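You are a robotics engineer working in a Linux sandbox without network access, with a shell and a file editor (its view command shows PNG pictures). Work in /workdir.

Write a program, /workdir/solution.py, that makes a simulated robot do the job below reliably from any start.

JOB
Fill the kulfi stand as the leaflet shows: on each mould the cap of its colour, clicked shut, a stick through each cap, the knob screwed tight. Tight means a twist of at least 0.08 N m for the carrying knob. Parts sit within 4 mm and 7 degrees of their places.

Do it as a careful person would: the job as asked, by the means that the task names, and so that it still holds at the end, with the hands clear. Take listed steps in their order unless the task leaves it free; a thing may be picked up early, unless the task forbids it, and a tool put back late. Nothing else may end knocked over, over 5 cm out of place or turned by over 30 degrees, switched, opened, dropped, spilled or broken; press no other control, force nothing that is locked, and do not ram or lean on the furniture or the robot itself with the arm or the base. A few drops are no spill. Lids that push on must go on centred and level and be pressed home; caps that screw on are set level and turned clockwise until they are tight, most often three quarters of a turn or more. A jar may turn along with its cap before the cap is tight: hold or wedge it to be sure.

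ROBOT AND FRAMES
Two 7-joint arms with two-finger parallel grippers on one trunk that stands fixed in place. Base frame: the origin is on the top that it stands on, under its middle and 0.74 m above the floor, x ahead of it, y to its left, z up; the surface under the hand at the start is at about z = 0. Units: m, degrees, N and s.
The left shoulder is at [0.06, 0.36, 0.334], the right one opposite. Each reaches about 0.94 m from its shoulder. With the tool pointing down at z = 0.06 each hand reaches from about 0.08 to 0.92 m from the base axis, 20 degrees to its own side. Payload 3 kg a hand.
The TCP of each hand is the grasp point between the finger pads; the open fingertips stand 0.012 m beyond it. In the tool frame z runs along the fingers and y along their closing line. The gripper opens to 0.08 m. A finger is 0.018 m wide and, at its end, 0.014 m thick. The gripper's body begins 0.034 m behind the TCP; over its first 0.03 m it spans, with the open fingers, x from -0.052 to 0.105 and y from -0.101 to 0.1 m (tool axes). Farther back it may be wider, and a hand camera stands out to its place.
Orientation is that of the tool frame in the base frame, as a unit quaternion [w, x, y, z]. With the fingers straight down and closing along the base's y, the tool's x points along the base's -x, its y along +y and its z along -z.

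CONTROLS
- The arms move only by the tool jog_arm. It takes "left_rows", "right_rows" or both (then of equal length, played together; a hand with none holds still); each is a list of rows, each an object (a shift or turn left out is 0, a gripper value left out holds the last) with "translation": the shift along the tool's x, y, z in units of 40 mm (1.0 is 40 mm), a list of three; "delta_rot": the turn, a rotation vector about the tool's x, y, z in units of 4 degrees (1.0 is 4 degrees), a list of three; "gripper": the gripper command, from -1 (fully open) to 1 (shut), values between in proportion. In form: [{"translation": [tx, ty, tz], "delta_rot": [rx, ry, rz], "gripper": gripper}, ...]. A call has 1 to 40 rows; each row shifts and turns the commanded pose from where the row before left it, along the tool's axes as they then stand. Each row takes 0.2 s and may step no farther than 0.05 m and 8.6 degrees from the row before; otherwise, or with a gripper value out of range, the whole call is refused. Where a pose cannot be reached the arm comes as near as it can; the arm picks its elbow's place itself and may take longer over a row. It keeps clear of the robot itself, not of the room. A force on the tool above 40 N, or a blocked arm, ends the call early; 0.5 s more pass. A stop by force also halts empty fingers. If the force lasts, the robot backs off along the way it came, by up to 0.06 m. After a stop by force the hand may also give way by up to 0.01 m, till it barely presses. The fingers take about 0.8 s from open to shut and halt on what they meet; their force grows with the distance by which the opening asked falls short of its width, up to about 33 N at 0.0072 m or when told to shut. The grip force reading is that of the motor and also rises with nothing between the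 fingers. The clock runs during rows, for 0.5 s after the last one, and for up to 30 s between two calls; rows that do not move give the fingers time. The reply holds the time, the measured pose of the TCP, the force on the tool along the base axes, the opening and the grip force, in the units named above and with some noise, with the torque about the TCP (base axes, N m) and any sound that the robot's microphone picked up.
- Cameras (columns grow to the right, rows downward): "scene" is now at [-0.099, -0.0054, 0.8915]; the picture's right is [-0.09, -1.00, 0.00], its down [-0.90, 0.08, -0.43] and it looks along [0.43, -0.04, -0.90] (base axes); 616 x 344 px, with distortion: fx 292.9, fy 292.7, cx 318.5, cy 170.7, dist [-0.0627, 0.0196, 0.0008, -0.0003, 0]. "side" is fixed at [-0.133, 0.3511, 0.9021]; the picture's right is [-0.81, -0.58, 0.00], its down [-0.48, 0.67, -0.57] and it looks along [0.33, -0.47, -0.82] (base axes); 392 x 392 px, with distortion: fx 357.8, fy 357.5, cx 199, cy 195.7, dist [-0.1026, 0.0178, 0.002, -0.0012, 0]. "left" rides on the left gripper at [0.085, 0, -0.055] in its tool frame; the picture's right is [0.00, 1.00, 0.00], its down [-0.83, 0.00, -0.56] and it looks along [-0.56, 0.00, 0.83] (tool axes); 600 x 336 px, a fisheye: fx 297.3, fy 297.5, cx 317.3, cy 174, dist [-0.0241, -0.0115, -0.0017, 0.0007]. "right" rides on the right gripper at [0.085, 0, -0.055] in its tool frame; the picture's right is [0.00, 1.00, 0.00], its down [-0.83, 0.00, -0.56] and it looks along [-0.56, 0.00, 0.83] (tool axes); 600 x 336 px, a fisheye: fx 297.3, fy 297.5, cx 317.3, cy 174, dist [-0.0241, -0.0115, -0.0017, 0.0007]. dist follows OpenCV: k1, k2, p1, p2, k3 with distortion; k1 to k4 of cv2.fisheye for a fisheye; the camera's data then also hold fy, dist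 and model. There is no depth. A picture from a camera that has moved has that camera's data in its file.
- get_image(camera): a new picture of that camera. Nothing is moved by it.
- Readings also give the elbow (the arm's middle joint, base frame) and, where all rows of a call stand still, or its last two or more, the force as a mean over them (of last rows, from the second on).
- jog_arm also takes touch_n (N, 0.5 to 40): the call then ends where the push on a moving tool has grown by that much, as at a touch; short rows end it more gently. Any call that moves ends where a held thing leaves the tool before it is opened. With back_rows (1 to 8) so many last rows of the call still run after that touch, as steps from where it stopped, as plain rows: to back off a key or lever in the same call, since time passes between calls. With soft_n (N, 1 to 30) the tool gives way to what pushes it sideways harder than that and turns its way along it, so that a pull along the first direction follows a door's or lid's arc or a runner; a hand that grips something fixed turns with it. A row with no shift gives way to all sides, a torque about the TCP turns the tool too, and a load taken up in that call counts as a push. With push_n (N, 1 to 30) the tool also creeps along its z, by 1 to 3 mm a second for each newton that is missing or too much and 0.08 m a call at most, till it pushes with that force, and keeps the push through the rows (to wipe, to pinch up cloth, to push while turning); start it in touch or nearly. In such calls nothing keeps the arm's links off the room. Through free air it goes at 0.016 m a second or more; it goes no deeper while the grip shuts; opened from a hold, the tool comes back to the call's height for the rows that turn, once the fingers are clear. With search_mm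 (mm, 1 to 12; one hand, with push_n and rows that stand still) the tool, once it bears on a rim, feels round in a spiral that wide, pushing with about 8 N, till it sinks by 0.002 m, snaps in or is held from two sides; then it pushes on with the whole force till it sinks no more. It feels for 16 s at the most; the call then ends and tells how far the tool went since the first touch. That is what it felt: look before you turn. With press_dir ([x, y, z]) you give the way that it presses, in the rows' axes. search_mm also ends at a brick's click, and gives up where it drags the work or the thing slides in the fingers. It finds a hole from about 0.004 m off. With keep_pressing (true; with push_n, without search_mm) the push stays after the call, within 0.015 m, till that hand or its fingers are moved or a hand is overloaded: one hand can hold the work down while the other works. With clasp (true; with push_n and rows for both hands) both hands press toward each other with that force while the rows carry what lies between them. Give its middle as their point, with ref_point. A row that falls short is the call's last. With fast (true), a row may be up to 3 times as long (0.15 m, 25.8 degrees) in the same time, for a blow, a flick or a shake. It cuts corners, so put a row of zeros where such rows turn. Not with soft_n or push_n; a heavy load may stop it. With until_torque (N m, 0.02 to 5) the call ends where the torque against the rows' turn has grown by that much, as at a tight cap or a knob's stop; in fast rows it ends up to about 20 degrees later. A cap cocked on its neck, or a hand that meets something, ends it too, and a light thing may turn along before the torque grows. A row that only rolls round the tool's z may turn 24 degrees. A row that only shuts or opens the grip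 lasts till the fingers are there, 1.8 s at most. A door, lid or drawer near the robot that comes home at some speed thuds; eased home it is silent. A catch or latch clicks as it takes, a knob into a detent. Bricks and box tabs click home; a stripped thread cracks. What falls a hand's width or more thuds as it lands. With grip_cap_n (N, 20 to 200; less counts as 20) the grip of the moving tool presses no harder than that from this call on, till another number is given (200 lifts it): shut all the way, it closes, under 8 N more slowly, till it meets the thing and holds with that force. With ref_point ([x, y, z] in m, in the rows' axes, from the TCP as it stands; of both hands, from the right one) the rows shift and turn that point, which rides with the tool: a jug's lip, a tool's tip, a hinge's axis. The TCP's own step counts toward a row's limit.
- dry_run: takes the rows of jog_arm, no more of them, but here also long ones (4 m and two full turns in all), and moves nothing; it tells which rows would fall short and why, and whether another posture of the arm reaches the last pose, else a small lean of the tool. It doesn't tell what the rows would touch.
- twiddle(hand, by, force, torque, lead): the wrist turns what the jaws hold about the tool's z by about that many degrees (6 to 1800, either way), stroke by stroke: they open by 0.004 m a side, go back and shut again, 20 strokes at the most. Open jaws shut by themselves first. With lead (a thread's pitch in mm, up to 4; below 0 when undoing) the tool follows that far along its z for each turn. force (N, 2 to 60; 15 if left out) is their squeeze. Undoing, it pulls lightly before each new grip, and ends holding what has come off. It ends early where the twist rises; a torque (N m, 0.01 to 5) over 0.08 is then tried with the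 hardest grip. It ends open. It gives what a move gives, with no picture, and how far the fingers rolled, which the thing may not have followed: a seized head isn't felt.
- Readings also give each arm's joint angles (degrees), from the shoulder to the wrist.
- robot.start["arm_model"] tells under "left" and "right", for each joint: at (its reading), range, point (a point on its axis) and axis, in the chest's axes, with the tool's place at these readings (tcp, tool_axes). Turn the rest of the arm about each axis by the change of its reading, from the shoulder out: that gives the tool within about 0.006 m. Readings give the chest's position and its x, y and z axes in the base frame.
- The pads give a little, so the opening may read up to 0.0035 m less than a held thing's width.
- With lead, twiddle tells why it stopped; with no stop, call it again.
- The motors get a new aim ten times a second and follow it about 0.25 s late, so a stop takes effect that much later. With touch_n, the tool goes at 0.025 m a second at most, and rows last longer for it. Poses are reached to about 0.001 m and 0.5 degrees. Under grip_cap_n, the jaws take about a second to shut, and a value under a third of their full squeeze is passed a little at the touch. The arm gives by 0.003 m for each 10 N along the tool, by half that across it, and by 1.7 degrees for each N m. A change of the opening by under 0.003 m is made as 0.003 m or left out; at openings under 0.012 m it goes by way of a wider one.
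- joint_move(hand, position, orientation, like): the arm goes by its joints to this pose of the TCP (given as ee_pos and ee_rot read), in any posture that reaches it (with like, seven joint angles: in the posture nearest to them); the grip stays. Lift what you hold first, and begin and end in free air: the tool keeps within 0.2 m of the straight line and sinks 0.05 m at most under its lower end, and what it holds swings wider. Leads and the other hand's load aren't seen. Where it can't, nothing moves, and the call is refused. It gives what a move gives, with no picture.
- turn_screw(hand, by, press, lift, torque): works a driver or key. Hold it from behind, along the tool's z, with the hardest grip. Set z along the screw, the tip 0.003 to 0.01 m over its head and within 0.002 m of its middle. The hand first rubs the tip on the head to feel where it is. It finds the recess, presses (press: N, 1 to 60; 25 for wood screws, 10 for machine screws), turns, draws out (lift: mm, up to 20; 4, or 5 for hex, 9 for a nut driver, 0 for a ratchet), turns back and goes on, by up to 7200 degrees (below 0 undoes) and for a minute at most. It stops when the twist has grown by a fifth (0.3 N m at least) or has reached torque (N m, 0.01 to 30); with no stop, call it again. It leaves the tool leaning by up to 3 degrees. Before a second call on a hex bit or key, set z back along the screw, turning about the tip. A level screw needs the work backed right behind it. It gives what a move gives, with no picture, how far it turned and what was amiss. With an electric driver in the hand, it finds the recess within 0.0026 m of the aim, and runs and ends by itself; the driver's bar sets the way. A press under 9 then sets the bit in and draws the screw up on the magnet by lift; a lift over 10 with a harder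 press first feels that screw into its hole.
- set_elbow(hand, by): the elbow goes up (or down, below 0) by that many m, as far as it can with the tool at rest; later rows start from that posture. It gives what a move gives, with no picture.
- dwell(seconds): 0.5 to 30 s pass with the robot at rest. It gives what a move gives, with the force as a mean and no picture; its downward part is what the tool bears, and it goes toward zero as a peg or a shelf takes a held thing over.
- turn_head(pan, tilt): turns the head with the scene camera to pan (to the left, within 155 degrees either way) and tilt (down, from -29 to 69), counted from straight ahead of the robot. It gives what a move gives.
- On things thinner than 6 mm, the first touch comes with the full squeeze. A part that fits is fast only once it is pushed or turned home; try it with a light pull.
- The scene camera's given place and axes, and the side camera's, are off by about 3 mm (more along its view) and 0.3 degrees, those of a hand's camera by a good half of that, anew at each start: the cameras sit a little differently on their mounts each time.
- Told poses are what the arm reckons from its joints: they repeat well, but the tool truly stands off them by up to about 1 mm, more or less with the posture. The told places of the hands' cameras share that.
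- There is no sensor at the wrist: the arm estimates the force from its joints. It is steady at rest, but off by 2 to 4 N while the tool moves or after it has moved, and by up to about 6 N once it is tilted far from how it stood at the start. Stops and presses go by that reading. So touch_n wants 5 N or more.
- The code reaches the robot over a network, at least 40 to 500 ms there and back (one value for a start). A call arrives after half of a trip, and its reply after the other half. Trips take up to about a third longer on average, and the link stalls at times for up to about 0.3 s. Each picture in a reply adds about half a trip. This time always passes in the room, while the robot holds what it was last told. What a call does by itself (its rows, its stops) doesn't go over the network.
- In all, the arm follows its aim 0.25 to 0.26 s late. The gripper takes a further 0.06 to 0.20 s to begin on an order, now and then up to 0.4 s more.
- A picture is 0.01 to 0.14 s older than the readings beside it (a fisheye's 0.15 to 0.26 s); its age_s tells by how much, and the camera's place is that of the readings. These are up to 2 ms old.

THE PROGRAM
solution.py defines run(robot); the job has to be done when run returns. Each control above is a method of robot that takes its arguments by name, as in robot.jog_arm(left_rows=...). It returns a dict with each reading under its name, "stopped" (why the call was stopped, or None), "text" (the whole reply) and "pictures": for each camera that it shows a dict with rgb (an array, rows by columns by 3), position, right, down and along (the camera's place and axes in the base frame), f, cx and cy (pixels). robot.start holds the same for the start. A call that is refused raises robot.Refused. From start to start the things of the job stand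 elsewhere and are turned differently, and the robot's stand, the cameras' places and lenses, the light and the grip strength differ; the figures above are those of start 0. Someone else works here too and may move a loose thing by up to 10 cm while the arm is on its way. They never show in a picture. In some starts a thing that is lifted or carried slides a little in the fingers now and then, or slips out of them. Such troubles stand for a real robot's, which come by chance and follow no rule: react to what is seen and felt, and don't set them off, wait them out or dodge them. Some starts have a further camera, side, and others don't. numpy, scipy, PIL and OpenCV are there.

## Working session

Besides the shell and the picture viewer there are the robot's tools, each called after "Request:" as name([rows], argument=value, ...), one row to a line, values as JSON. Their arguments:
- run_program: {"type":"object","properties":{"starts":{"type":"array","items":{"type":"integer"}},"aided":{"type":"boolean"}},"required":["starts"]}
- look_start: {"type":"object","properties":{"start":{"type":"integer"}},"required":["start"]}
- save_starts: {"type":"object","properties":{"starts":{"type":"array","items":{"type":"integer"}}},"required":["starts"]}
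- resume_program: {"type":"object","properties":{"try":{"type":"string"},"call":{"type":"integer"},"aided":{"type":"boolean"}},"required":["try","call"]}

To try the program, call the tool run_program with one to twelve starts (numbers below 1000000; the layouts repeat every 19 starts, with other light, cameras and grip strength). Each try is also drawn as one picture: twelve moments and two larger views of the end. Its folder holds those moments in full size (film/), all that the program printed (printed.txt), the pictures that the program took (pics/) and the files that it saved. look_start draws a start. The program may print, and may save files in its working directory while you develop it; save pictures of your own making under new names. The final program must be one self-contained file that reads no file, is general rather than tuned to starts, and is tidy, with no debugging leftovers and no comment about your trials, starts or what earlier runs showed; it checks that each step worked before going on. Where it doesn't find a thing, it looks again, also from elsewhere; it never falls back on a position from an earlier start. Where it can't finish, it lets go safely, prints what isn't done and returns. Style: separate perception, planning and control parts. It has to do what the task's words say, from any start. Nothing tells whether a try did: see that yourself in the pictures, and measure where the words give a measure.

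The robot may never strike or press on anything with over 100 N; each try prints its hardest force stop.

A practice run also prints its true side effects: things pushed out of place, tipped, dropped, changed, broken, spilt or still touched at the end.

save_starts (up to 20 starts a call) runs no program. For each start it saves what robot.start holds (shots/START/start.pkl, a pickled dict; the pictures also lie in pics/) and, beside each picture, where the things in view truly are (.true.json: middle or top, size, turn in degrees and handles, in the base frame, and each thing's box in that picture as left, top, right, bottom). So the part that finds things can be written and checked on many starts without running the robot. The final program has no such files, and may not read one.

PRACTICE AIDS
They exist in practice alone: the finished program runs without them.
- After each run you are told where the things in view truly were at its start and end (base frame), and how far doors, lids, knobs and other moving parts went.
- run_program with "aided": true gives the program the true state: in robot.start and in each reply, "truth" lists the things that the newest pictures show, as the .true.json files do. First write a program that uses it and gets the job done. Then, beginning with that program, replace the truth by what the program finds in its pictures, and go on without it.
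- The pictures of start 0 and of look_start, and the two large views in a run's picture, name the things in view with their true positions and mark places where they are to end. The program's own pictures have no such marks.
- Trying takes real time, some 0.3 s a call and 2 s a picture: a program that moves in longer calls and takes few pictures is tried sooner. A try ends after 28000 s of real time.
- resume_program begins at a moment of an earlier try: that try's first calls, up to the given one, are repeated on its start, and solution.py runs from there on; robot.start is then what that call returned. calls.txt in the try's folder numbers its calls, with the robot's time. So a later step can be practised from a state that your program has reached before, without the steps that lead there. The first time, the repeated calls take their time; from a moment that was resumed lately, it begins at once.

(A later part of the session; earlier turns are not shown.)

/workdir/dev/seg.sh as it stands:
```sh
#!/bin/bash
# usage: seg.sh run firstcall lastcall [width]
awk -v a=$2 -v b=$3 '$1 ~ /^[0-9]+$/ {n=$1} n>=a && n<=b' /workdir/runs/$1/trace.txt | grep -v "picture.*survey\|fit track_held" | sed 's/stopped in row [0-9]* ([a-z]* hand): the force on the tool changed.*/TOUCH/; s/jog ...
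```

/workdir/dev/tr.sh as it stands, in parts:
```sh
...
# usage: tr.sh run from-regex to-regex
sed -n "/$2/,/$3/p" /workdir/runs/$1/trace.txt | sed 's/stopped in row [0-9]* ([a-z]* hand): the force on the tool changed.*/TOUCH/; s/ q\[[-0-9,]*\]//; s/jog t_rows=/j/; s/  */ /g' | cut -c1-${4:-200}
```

Request:
run_program(starts=[4,6,8,11], aided=true)

```text
start 4: the program ran to its end; ended at 1501 s after 734 calls; force stops 0; side effects: none; picture: runs/033_start4/film.png
truly, at the start (base frame, m): kulfi stand middle [0.422, 0.033, 0.074], turned -87.0 degrees; mango mould middle [0.287, 0.214, 0.048], turned -91.0 degrees; bamboo stick middle [0.454, -0.173, 0.074], turned -88.0 degrees; pista mould middle [0.43, 0.371, 0.048], turned -91.0 degrees; bamboo stick middle [0.456, -0.223, 0.074], turned -88.0 degrees; rose mould middle [0.363, 0.283, 0.048], turned -91.0 degrees; bamboo stick middle [0.458, -0.273, 0.074], turned -88.0 degrees; malai mould middle [0.471, 0.219, 0.048], turned -145.0 degrees; bamboo stick middle [0.46, -0.323, 0.074], turned -88.0 degrees; jamun mould middle [0.241, 0.395, 0.048], turned 15.0 degrees; bamboo stick middle [0.462, -0.373, 0.074], turned -88.0 degrees; yellow mould cap middle [0.357, -0.257, 0.016], turned -88.0 degrees; green mould cap middle [0.268, -0.266, 0.016], turned -88.0 degrees; pink mould cap middle [0.359, -0.172, 0.016], turned -88.0 degrees; white mould cap middle [0.269, -0.181, 0.016], turned -88.0 degrees; purple mould cap middle [0.276, -0.351, 0.016], turned -88.0 degrees
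truly, at the end (base frame, m): kulfi stand middle [0.422, 0.033, 0.074], turned -87.0 degrees; mango mould middle [0.357, 0.029, 0.056], turned -122.0 degrees; bamboo stick middle [0.357, 0.028, 0.086], turned -38.0 degrees; pista mould middle [0.406, -0.03, 0.056], turned -111.0 degrees; bamboo stick middle [0.398, 0.092, 0.086], turned -95.0 degrees; rose mould middle [0.477, -0.002, 0.056], turned -89.0 degrees; bamboo stick middle [0.46, -0.242, 0.007], turned 132.0 degrees; malai mould middle [0.472, 0.074, 0.056], turned 55.0 degrees; bamboo stick middle [0.472, 0.073, 0.086], turned -66.0 degrees; jamun mould middle [0.399, 0.092, 0.056], turned 130.0 degrees; bamboo stick middle [0.406, -0.029, 0.086], turned -90.0 degrees; yellow mould cap middle [0.357, 0.029, 0.102], turned -114.0 degrees; green mould cap middle [0.406, -0.03, 0.102], turned -145.0 degrees; pink mould cap middle [0.4, -0.099, 0.012], turned -84.0 degrees; white mould cap middle [0.472, 0.074, 0.102], turned -107.0 degrees; purple mould cap middle [0.399, 0.092, 0.102], turned -16.0 degrees
pink cap: there is no way to take the pink cap; looking again
pink cap: there is no way to take the pink cap; looking again
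pink cap: there is no way to take the pink cap; looking again
pink cap: there is no way to take the pink cap; looking again
pink cap: there is no way to take the pink cap; looking again
pink cap: there is no way to take the pink cap; looking again
Not done: pink cap (there is no way to take the pink cap)
Not done: pink stick (its cap is not done)

start 6: the program ran to its end; ended at 2000 s after 1049 calls; force stops 1, the hardest at 42 N; side effects: none; picture: runs/033_start6/film.png
truly, at the start (base frame, m): kulfi stand middle [0.387, 0.016, 0.074], turned 117.0 degrees; mango mould middle [0.303, 0.215, 0.048], turned -90.0 degrees; bamboo stick middle [0.417, -0.196, 0.074], turned -79.0 degrees; pista mould middle [0.443, 0.375, 0.048], turned -90.0 degrees; bamboo stick middle [0.426, -0.245, 0.074], turned -79.0 degrees; rose mould middle [0.378, 0.285, 0.048], turned -90.0 degrees; bamboo stick middle [0.435, -0.294, 0.074], turned -79.0 degrees; malai mould middle [0.403, 0.185, 0.048], turned 91.0 degrees; bamboo stick middle [0.444, -0.343, 0.074], turned -79.0 degrees; jamun mould middle [0.243, 0.376, 0.048], turned -34.0 degrees; bamboo stick middle [0.454, -0.392, 0.074], turned -79.0 degrees; yellow mould cap middle [0.333, -0.293, 0.016], turned -79.0 degrees; green mould cap middle [0.246, -0.314, 0.016], turned -79.0 degrees; pink mould cap middle [0.322, -0.208, 0.016], turned -79.0 degrees; white mould cap middle [0.235, -0.23, 0.016], turned -79.0 degrees; purple mould cap middle [0.266, -0.397, 0.016], turned -79.0 degrees
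truly, at the end (base frame, m): kulfi stand middle [0.387, 0.016, 0.074], turned 117.0 degrees; mango mould middle [0.323, 0.025, 0.056], turned -99.0 degrees; bamboo stick middle [0.323, 0.026, 0.086], turned -54.0 degrees; pista mould middle [0.358, -0.042, 0.056], turned 8.0 degrees; bamboo stick middle [0.445, 0.046, 0.086], turned -78.0 degrees; rose mould middle [0.433, -0.029, 0.056], turned -89.0 degrees; bamboo stick middle [0.469, -0.283, 0.012], turned -120.0 degrees; malai mould middle [0.445, 0.045, 0.056], turned 84.0 degrees; bamboo stick middle [0.359, -0.042, 0.086], turned -72.0 degrees; jamun mould middle [0.378, 0.08, 0.056], turned 66.0 degrees; bamboo stick middle [0.433, -0.029, 0.086], turned -82.0 degrees; yellow mould cap middle [0.323, 0.025, 0.102], turned -133.0 degrees; green mould cap middle [0.358, -0.042, 0.102], turned -171.0 degrees; pink mould cap middle [0.433, -0.029, 0.102], turned -68.0 degrees; white mould cap middle [0.445, 0.045, 0.102], turned -117.0 degrees; purple mould cap middle [0.378, 0.08, 0.102], turned 116.0 degrees
purple cap: the purple cap is not where it was; looking again
purple cap: there is no way to hand the cap over; looking again
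purple cap: there is no way to carry the cap; looking again
purple stick: the fingers met something beside the bamboo stick; looking again
purple stick: the fingers met something beside the bamboo stick; looking again
purple stick: the fingers met something beside the bamboo stick; looking again
purple stick: the fingers met something beside the bamboo stick; looking again
purple stick: the fingers met something beside the bamboo stick; looking again
purple stick: the fingers met something beside the bamboo stick; looking again
Not done: purple stick (the fingers met something beside the bamboo stick)

start 8: the program ran to its end; ended at 1443 s after 755 calls; force stops 0; side effects: none; picture: runs/033_start8/film.png
truly, at the start (base frame, m): kulfi stand middle [0.405, -0.061, 0.074], turned -94.0 degrees; mango mould middle [0.303, 0.165, 0.048], turned -90.0 degrees; bamboo stick middle [0.443, -0.25, 0.074], turned -86.0 degrees; pista mould middle [0.443, 0.325, 0.048], turned -90.0 degrees; bamboo stick middle [0.446, -0.3, 0.074], turned -86.0 degrees; rose mould middle [0.378, 0.235, 0.048], turned -90.0 degrees; bamboo stick middle [0.45, -0.349, 0.074], turned -86.0 degrees; malai mould middle [0.46, 0.137, 0.048], turned 14.0 degrees; bamboo stick middle [0.453, -0.399, 0.074], turned -86.0 degrees; jamun mould middle [0.179, 0.206, 0.044], turned -78.0 degrees; bamboo stick middle [0.457, -0.449, 0.074], turned -86.0 degrees; yellow mould cap middle [0.349, -0.336, 0.016], turned -86.0 degrees; green mould cap middle [0.259, -0.348, 0.016], turned -86.0 degrees; pink mould cap middle [0.348, -0.251, 0.016], turned -86.0 degrees; white mould cap middle [0.258, -0.263, 0.016], turned -86.0 degrees; purple mould cap middle [0.27,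 -0.432, 0.016], turned -86.0 degrees
truly, at the end (base frame, m): kulfi stand middle [0.405, -0.061, 0.074], turned -94.0 degrees; mango mould middle [0.341, -0.056, 0.056], turned -94.0 degrees; bamboo stick middle [0.381, -0.121, 0.086], turned -77.0 degrees; pista mould middle [0.381, -0.121, 0.056], turned -82.0 degrees; bamboo stick middle [0.39, 0.001, 0.086], turned -91.0 degrees; rose mould middle [0.454, -0.102, 0.056], turned -85.0 degrees; bamboo stick middle [0.454, -0.102, 0.086], turned -87.0 degrees; malai mould middle [0.46, -0.028, 0.056], turned 10.0 degrees; bamboo stick middle [0.438, -0.404, 0.007], turned -135.0 degrees; jamun mould middle [0.39, 0.001, 0.056], turned 112.0 degrees; bamboo stick middle [0.342, -0.056, 0.086], turned -50.0 degrees; yellow mould cap middle [0.341, -0.056, 0.102], turned -51.0 degrees; green mould cap middle [0.381, -0.121, 0.102], turned -156.0 degrees; pink mould cap middle [0.454, -0.102, 0.102], turned -64.0 degrees; white mould cap middle [0.32, -0.152, 0.012], turned -136.0 degrees; purple mould cap middle [0.39, 0.001, 0.102], turned -37.0 degrees
white cap: there is no way to take the white cap; looking again
white cap: there is no way to take the white cap; looking again
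white cap: there is no way to take the white cap; looking again
white cap: there is no way to take the white cap; looking again
white cap: there is no way to take the white cap; looking again
white cap: there is no way to take the white cap; looking again
pink stick: the stick is not to be seen on the stand; looking again
pink stick: the stick is not to be seen on the stand; looking again
Not done: white cap (there is no way to take the white cap)
Not done: white stick (its cap is not done)

start 11: the program ran to its end; ended at 2165 s after 944 calls; force stops 0; side effects: none; picture: runs/033_start11/film.png
truly, at the start (base frame, m): kulfi stand middle [0.392, 0.026, 0.074], turned 103.0 degrees; mango mould middle [0.303, 0.215, 0.048], turned -90.0 degrees; bamboo stick middle [0.427, -0.18, 0.074], turned -87.0 degrees; pista mould middle [0.443, 0.375, 0.048], turned -90.0 degrees; bamboo stick middle [0.429, -0.23, 0.074], turned -87.0 degrees; rose mould middle [0.378, 0.285, 0.048], turned -90.0 degrees; bamboo stick middle [0.432, -0.28, 0.074], turned -87.0 degrees; malai mould middle [0.447, 0.222, 0.048], turned 71.0 degrees; bamboo stick middle [0.435, -0.33, 0.074], turned -87.0 degrees; jamun mould middle [0.246, 0.353, 0.048], turned -174.0 degrees; bamboo stick middle [0.438, -0.38, 0.074], turned -87.0 degrees; yellow mould cap middle [0.331, -0.266, 0.016], turned -87.0 degrees; green mould cap middle [0.242, -0.276, 0.016], turned -87.0 degrees; pink mould cap middle [0.332, -0.18, 0.016], turned -87.0 degrees; white mould cap middle [0.242, -0.19, 0.016], turned -87.0 degrees; purple mould cap middle [0.251, -0.36, 0.016], turned -87.0 degrees
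truly, at the end (base frame, m): kulfi stand middle [0.392, 0.026, 0.074], turned 103.0 degrees; mango mould middle [0.334, 0.051, 0.056], turned -103.0 degrees; bamboo stick middle [0.333, 0.051, 0.086], turned -65.0 degrees; pista mould middle [0.349, -0.022, 0.056], turned -86.0 degrees; bamboo stick middle [0.455, 0.039, 0.086], turned -29.0 degrees; rose mould middle [0.425, -0.03, 0.056], turned 105.0 degrees; bamboo stick middle [0.432, -0.28, 0.074], turned -87.0 degrees; malai mould middle [0.454, 0.039, 0.056], turned -83.0 degrees; bamboo stick middle [0.426, -0.294, 0.007], turned 47.0 degrees; jamun mould middle [0.399, 0.089, 0.056], turned -89.0 degrees; bamboo stick middle [0.399, 0.09, 0.086], turned -46.0 degrees; yellow mould cap middle [0.246, -0.29, 0.026], turned 152.0 degrees; green mould cap middle [0.242, -0.275, 0.016], turned -87.0 degrees; pink mould cap middle [0.334, 0.051, 0.102], turned -47.0 degrees; white mould cap middle [0.454, 0.039, 0.102], turned -129.0 degrees; purple mould cap middle [0.399, 0.089, 0.102], turned -23.0 degrees
green cap: the green cap is not where it was; looking again
pink cap: the cap is not to be seen; looking again
green cap: the cap is not to be seen; looking again
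pink cap: the cap is not to be seen; looking again
green cap: the cap is not to be seen; looking again
pink cap: the cap is not to be seen; looking again
green cap: the cap is not to be seen; looking again
pink cap: the cap is not to be seen; looking again
green cap: the cap is not to be seen; looking again
pink cap: the cap is not to be seen; looking again
green cap: the cap is not to be seen; looking again
pink cap: the cap is not to be seen; looking again
white stick: the stick is not to be seen on the stand; looking again
Not done: green cap (the cap is not to be seen)
Not done: pink cap (the cap is not to be seen)
Not done: green stick (its cap is not done)
Not done: pink stick (its cap is not done)
```

```bash
cd /workdir; python3 dev/sum.py 033 | cut -c1-190; for s in 4 6 8 11; do echo "--- $s"; grep 'survey:' runs/033_start$s/trace.txt | tr ' ' '\n' >/dev/null; grep 'survey:' runs/033_start$s/trace.txt | sed 's/\[ */[/g; s/  */ /g' | grep -o '[a-z]*-[a-z]*\[[^]]*\]T[0-9]*B[-0-9]*' | sort | uniq -c | sort -rn | head -8 | tr '\n' ';'; echo; done
```

```text
033_start4 t1501 real 1639 cpu 260 conf {'mould': 0.35, 'cap': 0.45, 'knob': 0.47, 'stick': 0.45} search pu-mould
      @15: joint_move was refused: it found no way there; nothing moved
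      drop-black-knob@75: the left hand fell short of its aim
      drop-black-knob@78: the left hand fell short of its aim
      drop-pink-cap@94: thud
      pink-cap@355: there is no way to take the pink cap
      pink-cap@444: there is no way to take the pink cap
      pink-cap@465: there is no way to take the pink cap
      pink-cap@485: there is no way to take the pink cap
      pink-cap@505: there is no way to take the pink cap
      pink-cap@525: there is no way to take the pink cap
      black-knob@570: SLID knob by [-1.3 -0.1 2.1] turn 7.2 
   >> Not done: pink cap (there is no way to take the pink cap)
   >> Not done: pink stick (its cap is not done)
033_start6 t2000 real 2218 cpu 276 conf {'mould': 0.39, 'cap': 0.42, 'knob': 0.44, 'stick': 0.5} search gr-cap
      @15: joint_move was refused: it found no way there; nothing moved
      drop-yellow-stick@60: the left hand fell short of its aim
      drop-yellow-stick@63: the left hand fell short of its aim
      drop-black-knob@79: the left hand fell short of its aim
      drop-black-knob@82: the left hand fell short of its aim
      drop-purple-cap@97: thud
      green-mould@170: the held mould can't be made out
      purple-cap@447: the purple cap is not where it was
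      purple-cap@494: there is no way to hand the cap over
      purple-cap@550: joint_move was refused: it found no way there; nothing moved
      purple-cap@551: joint_move was refused: it found no way there; nothing moved
      purple-cap@572: there is no way to carry the cap
      purple-stick@831: the fingers met something beside the bamboo stick
      purple-stick@869: the fingers met something beside the bamboo stick
      purple-stick@907: the fingers met something beside the bamboo stick
      purple-stick@945: the fingers met something beside the bamboo stick
      purple-stick@983: the fingers met something beside the bamboo stick
      purple-stick@1021: the fingers met something beside the bamboo stick
   >> Not done: purple stick (the fingers met something beside the bamboo stick)
033_start8 t1442 real 1580 cpu 258 conf {'mould': 0.35, 'cap': 0.39, 'knob': 0.49, 'stick': 0.22} search gr-cap ye-stick
      @16: joint_move was refused: it found no way there; nothing moved
      drop-green-mould@46: the right hand fell short of its aim
      drop-pink-stick@64: thud
      drop-black-knob@78: the right hand was stopped: stopped in row 5 (right hand): the force on the tool change
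      drop-white-cap@97: thud
      white-cap@366: there is no way to take the white cap
      purple-cap@406: SLID cap by [-3.6 0. 2.6] turn 0.5 
      white-cap@422: there is no way to take the white cap
      white-cap@443: there is no way to take the white cap
      white-cap@463: there is no way to take the white cap
      white-cap@483: there is no way to take the white cap
      white-cap@503: there is no way to take the white cap
      yellow-stick@577: SLID stick by [-0.1 -0.2 -5.4] turn 1.2 
      pink-stick@630: the stick is not to be seen on the stand
      pink-stick@692: the stick is not to be seen on the stand
   >> Not done: white cap (there is no way to take the white cap)
   >> Not done: white stick (its cap is not done)
033_start11 t2164 real 2409 cpu 436 conf {'mould': 0.43, 'cap': 0.45, 'knob': 0.44, 'stick': 0.17} search wh-cap
      @16: joint_move was refused: it found no way there; nothing moved
      drop-pink-mould@45: the right hand fell short of its aim
      drop-black-knob@72: the black knob is not where it was
      yellow-cap@339: SLID cap by [ 2.1 -0. 2.5] turn 2.3 
      green-cap@361: thud
      green-cap@362: the green cap is not where it was
      pink-cap@388: the cap is not to be seen
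      green-cap@483: the cap is not to be seen
      pink-cap@509: the cap is not to be seen
      green-cap@535: the cap is not to be seen
      pink-cap@561: the cap is not to be seen
      green-cap@587: the cap is not to be seen
      pink-cap@613: the cap is not to be seen
      green-cap@639: the cap is not to be seen
      pink-cap@665: the cap is not to be seen
      green-cap@691: the cap is not to be seen
      pink-cap@717: the cap is not to be seen
      black-knob@761: joint_move was refused: it found no way there; nothing moved
      black-knob@762: joint_move was refused: it found no way there; nothing moved
      black-knob@763: joint_move was refused: it found no way there; nothing moved
      black-knob@785: SLID knob by [-0.9 -0.6 1.4] turn 4.1 
      white-stick@842: the stick is not to be seen on the stand
   >> Not done: green cap (the cap is not to be seen)
   >> Not done: pink cap (the cap is not to be seen)
   >> Not done: green stick (its cap is not done)
   >> Not done: pink stick (its cap is not done)
--- 4
      2 black-knob[0.356 -0.355]T60B121;      2 black-knob[0.356 -0.355]T60B120;      2 black-knob[0.356 -0.354]T60B121;      1 white-mould[0.511 0.219]T83B-178;      1 black-knob[0.356 -0.354]T60B122;      1 bamboo-stick[0.512 -0.196]T88B-139;      1 bamboo-stick[0.512 -0.195]T88B-139;      1 bamboo-stick[0.511 -0.196]T89B-138;
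--- 6
      2 purple-cap[0.327 -0.312]T179B-0;      2 bamboo-stick[0.405 -0.252]T86B-27;      1 purple-cap[0.283 -0.312]T19B10;      1 green-mould[0.414 0.347]T83B46;      1 bamboo-stick[0.533 -0.316]T93B153;      1 bamboo-stick[0.531 -0.314]T94B153;      1 bamboo-stick[0.407 -0.253]T89B-25;      1 bamboo-stick[0.406 -0.253]T88B-26;
--- 8
      2 bamboo-stick[0.39 -0.356]T92B-45;      2 bamboo-stick[0.389 -0.356]T91B-45;      1 bamboo-stick[0.488 -0.455]T89B135;      1 bamboo-stick[0.488 -0.455]T88B134;      1 bamboo-stick[0.39 -0.357]T91B-45;
--- 11
      3 black-knob[0.379 -0.392]T178B-0;      3 bamboo-stick[0.374 -0.247]T95B-43;      2 black-knob[0.379 -0.392]T179B-0;      2 black-knob[0.379 -0.391]T178B-0;      2 bamboo-stick[0.476 -0.343]T88B137;      2 bamboo-stick[0.476 -0.342]T88B137;      2 bamboo-stick[0.476 -0.342]T86B137;      1 pink-mould[0.391 0.252]T83B116;
```

```bash
cd /workdir; grep -n 'survey:\|^==\|!!\|truth\|DROP' runs/033_start11/trace.txt | sed 's/\[ */[/g; s/  */ /g; s/Stand(centre=array//; s/np.float64//' | grep -v 'truth: stick' | awk -F: '$1<760' | cut -c1-420 | sed 's/[a-z]*-mould\[[^]]*\] //g; s/bamboo-stick\[[^]]*\] //g'| head -60
```

```text
14:!! joint_move was refused: it found no way there; nothing moved
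24: survey: ([0.39 , 0.026]), angle=(156.0)) white-cap[0.24 -0.192] pink-cap[0.33 -0.182] yellow-cap[0.33 -0.266] green-cap[0.24 -0.276] purple-cap[0.25 -0.36] b
25:== drop-pink-mould
39:DROP drop-pink-mould from [0.377 0.284 0.129 118.356 33.793]
43:!! the right hand fell short of its aim
44:== drop-purple-stick
52: truth: rose mould [0.378, 0.285, 0.048] -> [0.374, 0.291, 0.021] tilt 83 yaw -127.0
61:DROP drop-purple-stick from [0.435 -0.329 0.18 129.673 33.758]
64:== drop-black-knob
79:!! the black knob is not where it was
81:== drop-yellow-cap
98:DROP drop-yellow-cap from [0.33 -0.198 0.22 -39.878 0.147]
104: truth: yellow mould cap [0.331, -0.266, 0.016] -> [0.333, -0.184, 0.029] tilt 0 yaw -85.0
122: survey: ([0.392, 0.024]), angle=(157.0)) white-cap[0.24 -0.192] green-cap[0.24 -0.276] purple-cap[0.25 -0.36] yellow-cap[0.332 -0.184] pink-mould[0.391 0.252]T83B116 bamboo-stick[0.476 -0.343]T90B137 black-
123:== yellow-mould
140: truth: mango mould [0.303, 0.215, 0.048] -> [0.334, 0.049, 0.229] tilt 0 yaw -103.0
150: truth: mango mould [0.334, 0.049, 0.229] -> [0.333, 0.051, 0.114] tilt 0 yaw -103.0
160: truth: mango mould [0.333, 0.051, 0.114] -> [0.331, 0.052, 0.115] tilt 0 yaw -103.0
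177: truth: mango mould [0.331, 0.052, 0.115] -> [0.333, 0.052, 0.056] tilt 0 yaw -103.0
181:== green-mould
202: truth: pista mould [0.443, 0.375, 0.048] -> [0.349, -0.022, 0.229] tilt 0 yaw -86.0
212: truth: pista mould [0.349, -0.022, 0.229] -> [0.35, -0.022, 0.112] tilt 0 yaw -86.0
222: truth: pista mould [0.35, -0.022, 0.112] -> [0.348, -0.023, 0.113] tilt 0 yaw -86.0
239: truth: pista mould [0.348, -0.023, 0.113] -> [0.349, -0.022, 0.056] tilt 0 yaw -86.0
243:== pink-mould
270: truth: malai mould [0.447, 0.222, 0.048] -> [0.344, -0.286, 0.23] tilt 0 yaw 65.0
293: truth: malai mould [0.344, -0.286, 0.23] -> [0.343, -0.285, 0.048] tilt 0 yaw 65.0
312: truth: rose mould [0.374, 0.291, 0.021] -> [0.362, -0.002, 0.332] tilt 2 yaw -65.0
329: truth: rose mould [0.362, -0.002, 0.332] -> [0.425, -0.03, 0.23] tilt 0 yaw 105.0
339: truth: rose mould [0.425, -0.03, 0.23] -> [0.425, -0.03, 0.112] tilt 0 yaw 105.0
356: truth: rose mould [0.425, -0.03, 0.112] -> [0.425, -0.029, 0.056] tilt 0 yaw 105.0
360:== white-mould
378: truth: malai mould [0.343, -0.285, 0.048] -> [0.454, 0.04, 0.229] tilt 0 yaw -93.0
388: truth: malai mould [0.454, 0.04, 0.229] -> [0.455, 0.04, 0.113] tilt 0 yaw -93.0
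405: truth: malai mould [0.455, 0.04, 0.113] -> [0.455, 0.04, 0.056] tilt 0 yaw -93.0
409:== purple-mould
432: truth: jamun mould [0.246, 0.353, 0.048] -> [0.399, 0.089, 0.226] tilt 0 yaw -90.0
442: truth: jamun mould [0.399, 0.089, 0.226] -> [0.398, 0.092, 0.113] tilt 0 yaw -90.0
458: truth: jamun mould [0.398, 0.092, 0.113] -> [0.398, 0.089, 0.056] tilt 0 yaw -86.0
461:== yellow-cap
485: truth: yellow mould cap [0.333, -0.184, 0.029] -> [0.332, 0.051, 0.23] tilt 0 yaw -48.0
486: truth: pink mould cap [0.332, -0.18, 0.016] -> [0.328, 0.053, 0.217] tilt 0 yaw -50.0
496: truth: yellow mould cap [0.332, 0.051, 0.23] -> [0.334, 0.051, 0.141] tilt 2 yaw -48.0
497: truth: pink mould cap [0.328, 0.053, 0.217] -> [0.331, 0.052, 0.128] tilt 2 yaw -50.0
518: truth: yellow mould cap [0.334, 0.051, 0.141] -> [0.337, 0.047, 0.212] tilt 1 yaw -47.0
519: truth: pink mould cap [0.331, 0.052, 0.128] -> [0.333, 0.051, 0.102] tilt 0 yaw -47.0
522:== green-cap
530: truth: yellow mould cap [0.337, 0.047, 0.212] -> [0.248, -0.291, 0.026] tilt 28 yaw 142.0
532:!! the green cap is not where it was
554: survey: ([0.39 , 0.026]), angle=(156.0)) white-cap[0.24 -0.192] purple-cap[0.25 -0.36] bamboo-stick[0.374 -0.247]T95B-43 black-knob[0.379 -0.388]T176B-0
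555:== pink-cap
565:!! the cap is not to be seen
587: survey: ([0.39 , 0.026]), angle=(156.0)) white-cap[0.24 -0.192] purple-cap[0.25 -0.36] bamboo-stick[0.477 -0.342]T85B138 black-knob[0.379 -0.391]T177B-0
588:== white-cap
606: truth: white mould cap [0.242, -0.19, 0.016] -> [0.452, 0.039, 0.217] tilt 0 yaw -130.0
616: truth: white mould cap [0.452, 0.039, 0.217] -> [0.455, 0.039, 0.127] tilt 1 yaw -130.0
648: truth: white mould cap [0.456, 0.04, 0.127] -> [0.454, 0.04, 0.102] tilt 0 yaw -129.0
651:== purple-cap
670: truth: yellow mould cap [0.248, -0.291, 0.026] -> [0.246, -0.29, 0.026] tilt 31 yaw 152.0
671: truth: purple mould cap [0.251, -0.36, 0.016] -> [0.398, 0.088, 0.216] tilt 0 yaw -23.0
```

```bash
cd /workdir; dev/seg.sh 033_start8 618 631 190 | cut -c1-170; dev/seg.sh 033_start11 838 843 190 | cut -c1-170;  dev/seg.sh 033_start6 815 831 190 | cut -c1-190
```

```text
618 t1231.8 r j1 [ 0.3816 -0.1206 0.2726] [67.7 0.4] F[ 0. -0.3 0.8] w0.006 q[34,-21,2,150,1,51,-32] 
619 t1233.1 r j1 ouch_n=7.0 [ 0.3817 -0.1214 0.2529] [67.7 0.4] F[ 1.8 -0.3 -0.8] w0.006 q[34,-19,2,152,1,48,-32] 
620 t1235.3 r j8 ouch_n=7.0 [ 0.3818 -0.1205 0.2373] [67.7 0.4] F[ 0. 0.8 -0.3] w0.006 q[34,-17,2,152,1,45,-32] 
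621 t1239.1 r j3 ouch_n=7.0 [ 0.3815 -0.1211 0.1554] [67.7 0.3] F[-0.5 -0.2 0. ] w0.0059 q[34,-5,3,156,0,30,-31] 
622 t1241.0 r j8 ouch_n=7.0 [ 0.3817 -0.121 0.1469] [67.7 0.3] F[-0.9 -1.6 -0.8] w0.0059 q[34,-4,3,156,0,28,-31] ["TOUCH
623 t1242.1 r j1 [ 0.3817 -0.121 0.1468] [67.7 0.3] F[-0.9 -1.5 -1.3] w0.0279 q[34,-4,3,156,0,28,-31] 
624 t1243.5 r j3 [ 0.3816 -0.1214 0.2203] [67.7 0.4] F[ 0.4 0.9 -1. ] w0.0279 q[34,-15,3,154,1,42,-32] 
 picture 120 green-stick check_home<take_step
 truth: stick [0.438, -0.404, 0.007] tilt 90
 fit track_stand n23 r10 support 0.33 foot [ 0.4067 -0.0604 0. ] moved [0.4 0.6 0. ] turn [ 0. 0. -0.1]
 fit locate n1 r6 support 0.38 foot [ 0.3812 -0.1221 0.016 ] moved [-1.1 -2.4 0. ] turn [0. 0. 0.]
== pink-stick
627 t1247.5 r j3 [ 0.3807 -0.1219 0.3103] [67.6 0.4] F[-0.6 0. -2.9] w0.0279 q[34,-24,3,147,1,58,-32] 
628 t1249.9 r joi [ 0.4558 -0.1022 0.3096] [135.1 0.3] F[-1.4 -0.1 -0.3] w0.0279 q[34,-11,-1,135,-1,56,-102] 2.1 
629 t1251.1 r j3 [ 0.4558 -0.1017 0.232 ] [135. 0.3] F[0. 0.4 0.6] w0.0279 q[34,-5,-1,140,0,44,-102] 
630 t1251.8 r j1 [ 0.4556 -0.1017 0.2322] [135. 0.3] F[0.1 0.4 0.4] w0.0279 q[34,-5,-1,140,0,44,-102] 
 picture 121 pink-stick check_home<finds_at_home
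 truth: stick [0.438, -0.404, 0.007] tilt 90
 fit track_stand n24 r10 support 0.35 foot [ 0.4058 -0.0607 0. ] moved [-0.9 -0.3 0. ] turn [ 0. 0. -0.]
 fit locate n1 r6 support 0.23 foot [ 0.4535 -0.105 0.016 ] moved [-1. -2.8 0. ] turn [0. 0. 0.]
 fit locate n1 r6 support 0.23 foot [ 0.4529 -0.1043 0.018 ] moved [-1.6 -2. 0. ] turn [0. 0. 0.]
 fit locate n1 r6 support 0.23 foot [ 0.4522 -0.1039 0.02 ] moved [-2.3 -1.6 0. ] turn [0. 0. 0.]
 fit locate n1 r6 support 0.30 foot [ 0.4522 -0.1039 0.022 ] moved [-2.3 -1.6 0. ] turn [0. 0. 0.]
 picture 122 pink-stick check_home<take_step
 truth: stick [0.438, -0.404, 0.007] tilt 90
 fit track_stand n24 r10 support 0.34 foot [ 0.4058 -0.0608 0. ] moved [ 0. -0. 0.] turn [ 0. 0. -0.]
 fit locate n1 r6 support 0.25 foot [ 0.4536 -0.1051 0.016 ] moved [-0.9 -2.8 0. ] turn [0. 0. 0.]
!! the stick is not to be seen on the stand
839 t1975.4 r j3 [0.3296 0.0508 0.3101] [-23.8 0.6] F[-0.4 2.7 -0.5] w0.0278 q[43,-8,13,131,3,57,78] 
840 t1981.7 r joi [0.4542 0.0393 0.3099] [-164.9 -0. ] F[ 0.1 1.7 -0.6] w0.0278 q[39,4,6,118,0,59,-149] 6.0 
841 t1983.2 r j3 [0.454 0.0395 0.2311] [-164.9 -0. ] F[-0.7 2.5 -0.5] w0.0278 q[45,9,1,123,0,48,-149] 
842 t1984.2 r j1 [0.4538 0.0395 0.2313] [-164.9 -0. ] F[-0.4 2.8 -0.1] w0.0278 q[45,9,1,123,0,48,-149] 
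 picture 169 white-stick check_home<finds_at_home
 truth: stick [0.426, -0.294, 0.007] tilt 90
 fit track_stand n22 r10 support 0.36 foot [0.3916 0.0257 0. ] moved [0.2 0.4 0. ] turn [ 0. 0. -0.2]
 fit locate n1 r6 support 0.18 foot [0.4548 0.0412 0.016 ] moved [0.7 1.9 0. ] turn [0. 0. 0.]
 fit locate n1 r6 support 0.26 foot [0.4537 0.0409 0.018 ] moved [-0.4 1.6 0. ] turn [0. 0. 0.]
 picture 170 white-stick check_home<take_step
 truth: stick [0.426, -0.294, 0.007] tilt 90
 fit track_stand n22 r10 support 0.36 foot [0.3916 0.0257 0. ] moved [0. 0. 0.] turn [0. 0. 0.]
 fit locate n1 r6 support 0.17 foot [0.4545 0.0411 0.016 ] moved [0.4 1.8 0. ] turn [0. 0. 0.]
!! the stick is not to be seen on the stand
815 t1600.0 r j3 [0.4434 0.0447 0.3099] [-152.8 0.6] F[-0.3 1.2 0.5] w0.0278 q[40,3,7,119,-1,58,-160] 
816 t1601.1 r joi [0.3765 0.0792 0.3099] [-130.1 0.1] F[1.6 0. 3.9] w0.0278 q[43,0,12,122,0,58,-175] 11.8 
817 t1602.3 r j3 [0.3771 0.0795 0.2323] [-130.3 0.1] F[ 0.3 -0.2 2.5] w0.0278 q[42,6,12,127,-2,47,-174] 
818 t1603.2 r j1 [0.377 0.079 0.2318] [-130.3 0.1] F[ 0.3 -0.1 2.9] w0.0278 q[42,6,12,127,-2,47,-174] 
 picture 135 purple-stick check_home<finds_at_home
 truth: stick [0.47, -0.283, 0.012] tilt 86
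 fit track_stand n27 r10 support 0.38 foot [0.3879 0.0169 0. ] moved [0.4 0.5 0. ] turn [ 0. 0. -0.2]
 fit locate n1 r6 support 0.19 foot [0.3788 0.0781 0.016 ] moved [ 1.2 -1.9 0. ] turn [0. 0. 0.]
 fit locate n1 r6 support 0.21 foot [0.3796 0.079 0.018 ] moved [ 2. -1. 0.] turn [0. 0. 0.]
 fit locate n1 r6 support 0.16 foot [0.3766 0.0809 0.02 ] moved [-1. 0.9 0. ] turn [0. 0. 0.]
 fit locate n1 r6 support 0.19 foot [0.3789 0.0782 0.022 ] moved [ 1.3 -1.9 0. ] turn [0. 0. 0.]
821 t1606.4 r j3 [0.3761 0.0787 0.3098] [-130.3 0.1] F[1.7 1.2 1.1] w0.0278 q[42,0,12,122,0,58,-175] 
822 t1612.2 r joi [ 0.4595 -0.2778 0.31 ] [-25.5 -0.1] F[-0.1 0. 1.7] w0.0278 q[11,-23,1,146,0,57,37] 0.7 
823 t1613.4 r j3 [ 0.46 -0.2777 0.2201] [-25.5 -0.1] F[-0.6 -0.6 2.5] w0.0278 q[11,-14,1,152,0,41,37] 
824 t1614.2 r j1 [ 0.4599 -0.2777 0.2199] [-25.5 -0.1] F[-0.7 -0.7 2.6] w0.0278 q[11,-14,1,152,0,41,37] 
825 t1615.0 r j1 [ 0.4599 -0.2777 0.2199] [-25.5 -0.1] F[-0.7 -0.7 2.6] w0.0278 q[11,-14,1,152,0,41,37] 
 picture 136 purple-stick sight<grasp
 truth: stick [0.47, -0.283, 0.012] tilt 86
 fit track_part n1 r20 support 0.56 foot [ 0.4079 -0.2521 0.0014] moved [ 2. 0.6 -4.8] turn [ 0. -1.8 -0.8]
828 t1623.5 r j6 ouch_n=7.0 [ 0.4615 -0.2786 0.0557] [-26.5 -0.1] F[-1.9 0.5 2.5] w0.0278 q[10,14,1,153,-1,12,39] 
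 picture 137 purple-stick sight<grasp
 truth: stick [0.47, -0.283, 0.012] tilt 86
 fit track_part n1 r10 support 0.68 foot [ 0.4086 -0.2527 -0.0011] moved [ 0.8 -0.2 -2.5] turn [-0. -1.7 0.2]
831 t1626.2 r j2 ouch_n=7.0 [ 0.461 -0.2785 0.0463] [-26.5 -0. ] F[0.3 0.5 2.2] w0.0278 q[11,16,1,153,-1,11,39] ["TOUCH
!! the fingers met something beside the bamboo stick
```

```bash
cd /workdir; ls; wc -l src/*; ls dev | head -120; ls runs | tail -20
```

```text
dev
pics
runs
shots
solution.py
src
start0
   128 src/a_model.py
   277 src/b_vision.py
   515 src/c_scene.py
   553 src/d_planning.py
   196 src/e_control.py
   385 src/f_job.py
  2054 total
a.png
b.png
build.sh
c1.py
c2.py
cam.py
cap.png
cfg.py
col.pkl
dims.py
dims2.py
dims3.py
e1.py
e10.py
e11.py
e12.py
e13.py
e2.py
e3.py
e4.py
e5.py
e6.py
e7.py
e8.py
e9.py
ed.py
fall.py
fing.py
fing2.py
harness.py
k0.png
k1.png
kin.py
knob.png
knobs.pkl
logsheet.py
mont.py
mont0.png
mont12.png
mont18.png
mont2.py
mont6.png
mont_left0.png
mont_left12.png
mont_right0.png
mont_right12.png
mould.png
o1.txt
o2.txt
par0.pkl
pic.py
prof.pkl
room.pkl
seg.sh
sheet.py
sol.py
src_029
stick.png
sticks.pkl
sum.py
t1.py
t10.py
t11.py
t12.py
t13.py
t14.py
t15.py
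t16.py
t17.py
t18.py
t19.py
t2.py
t20.py
t21.py
t22.py
t23.py
t24.py
t25.py
t26.py
t27.py
t28.py
t29.py
t3.py
t30.py
t31.py
t32.py
t33.py
t34.py
t35.py
t36.py
t37.py
t38.py
t39.py
t4.py
t40.py
t41.py
t42.py
t43.py
t44.py
t45.py
t46.py
t47.py
t48.py
t49.py
t5.py
t50.py
t51.py
t52.py
t53.py
t54.py
t55.py
t56.py
t57.py
t58.py
t59.py
t6.py
t7.py
t8.py
t9.py
tab.py
029_start45
029_start46
029_start47
029_start48
030_start20
030_start22
030_start24
030_start25
030_start28
030_start31
030_start38
030_start41
030_start44
030_start47
031_start3
032_start3
033_start11
033_start4
033_start6
033_start8
```

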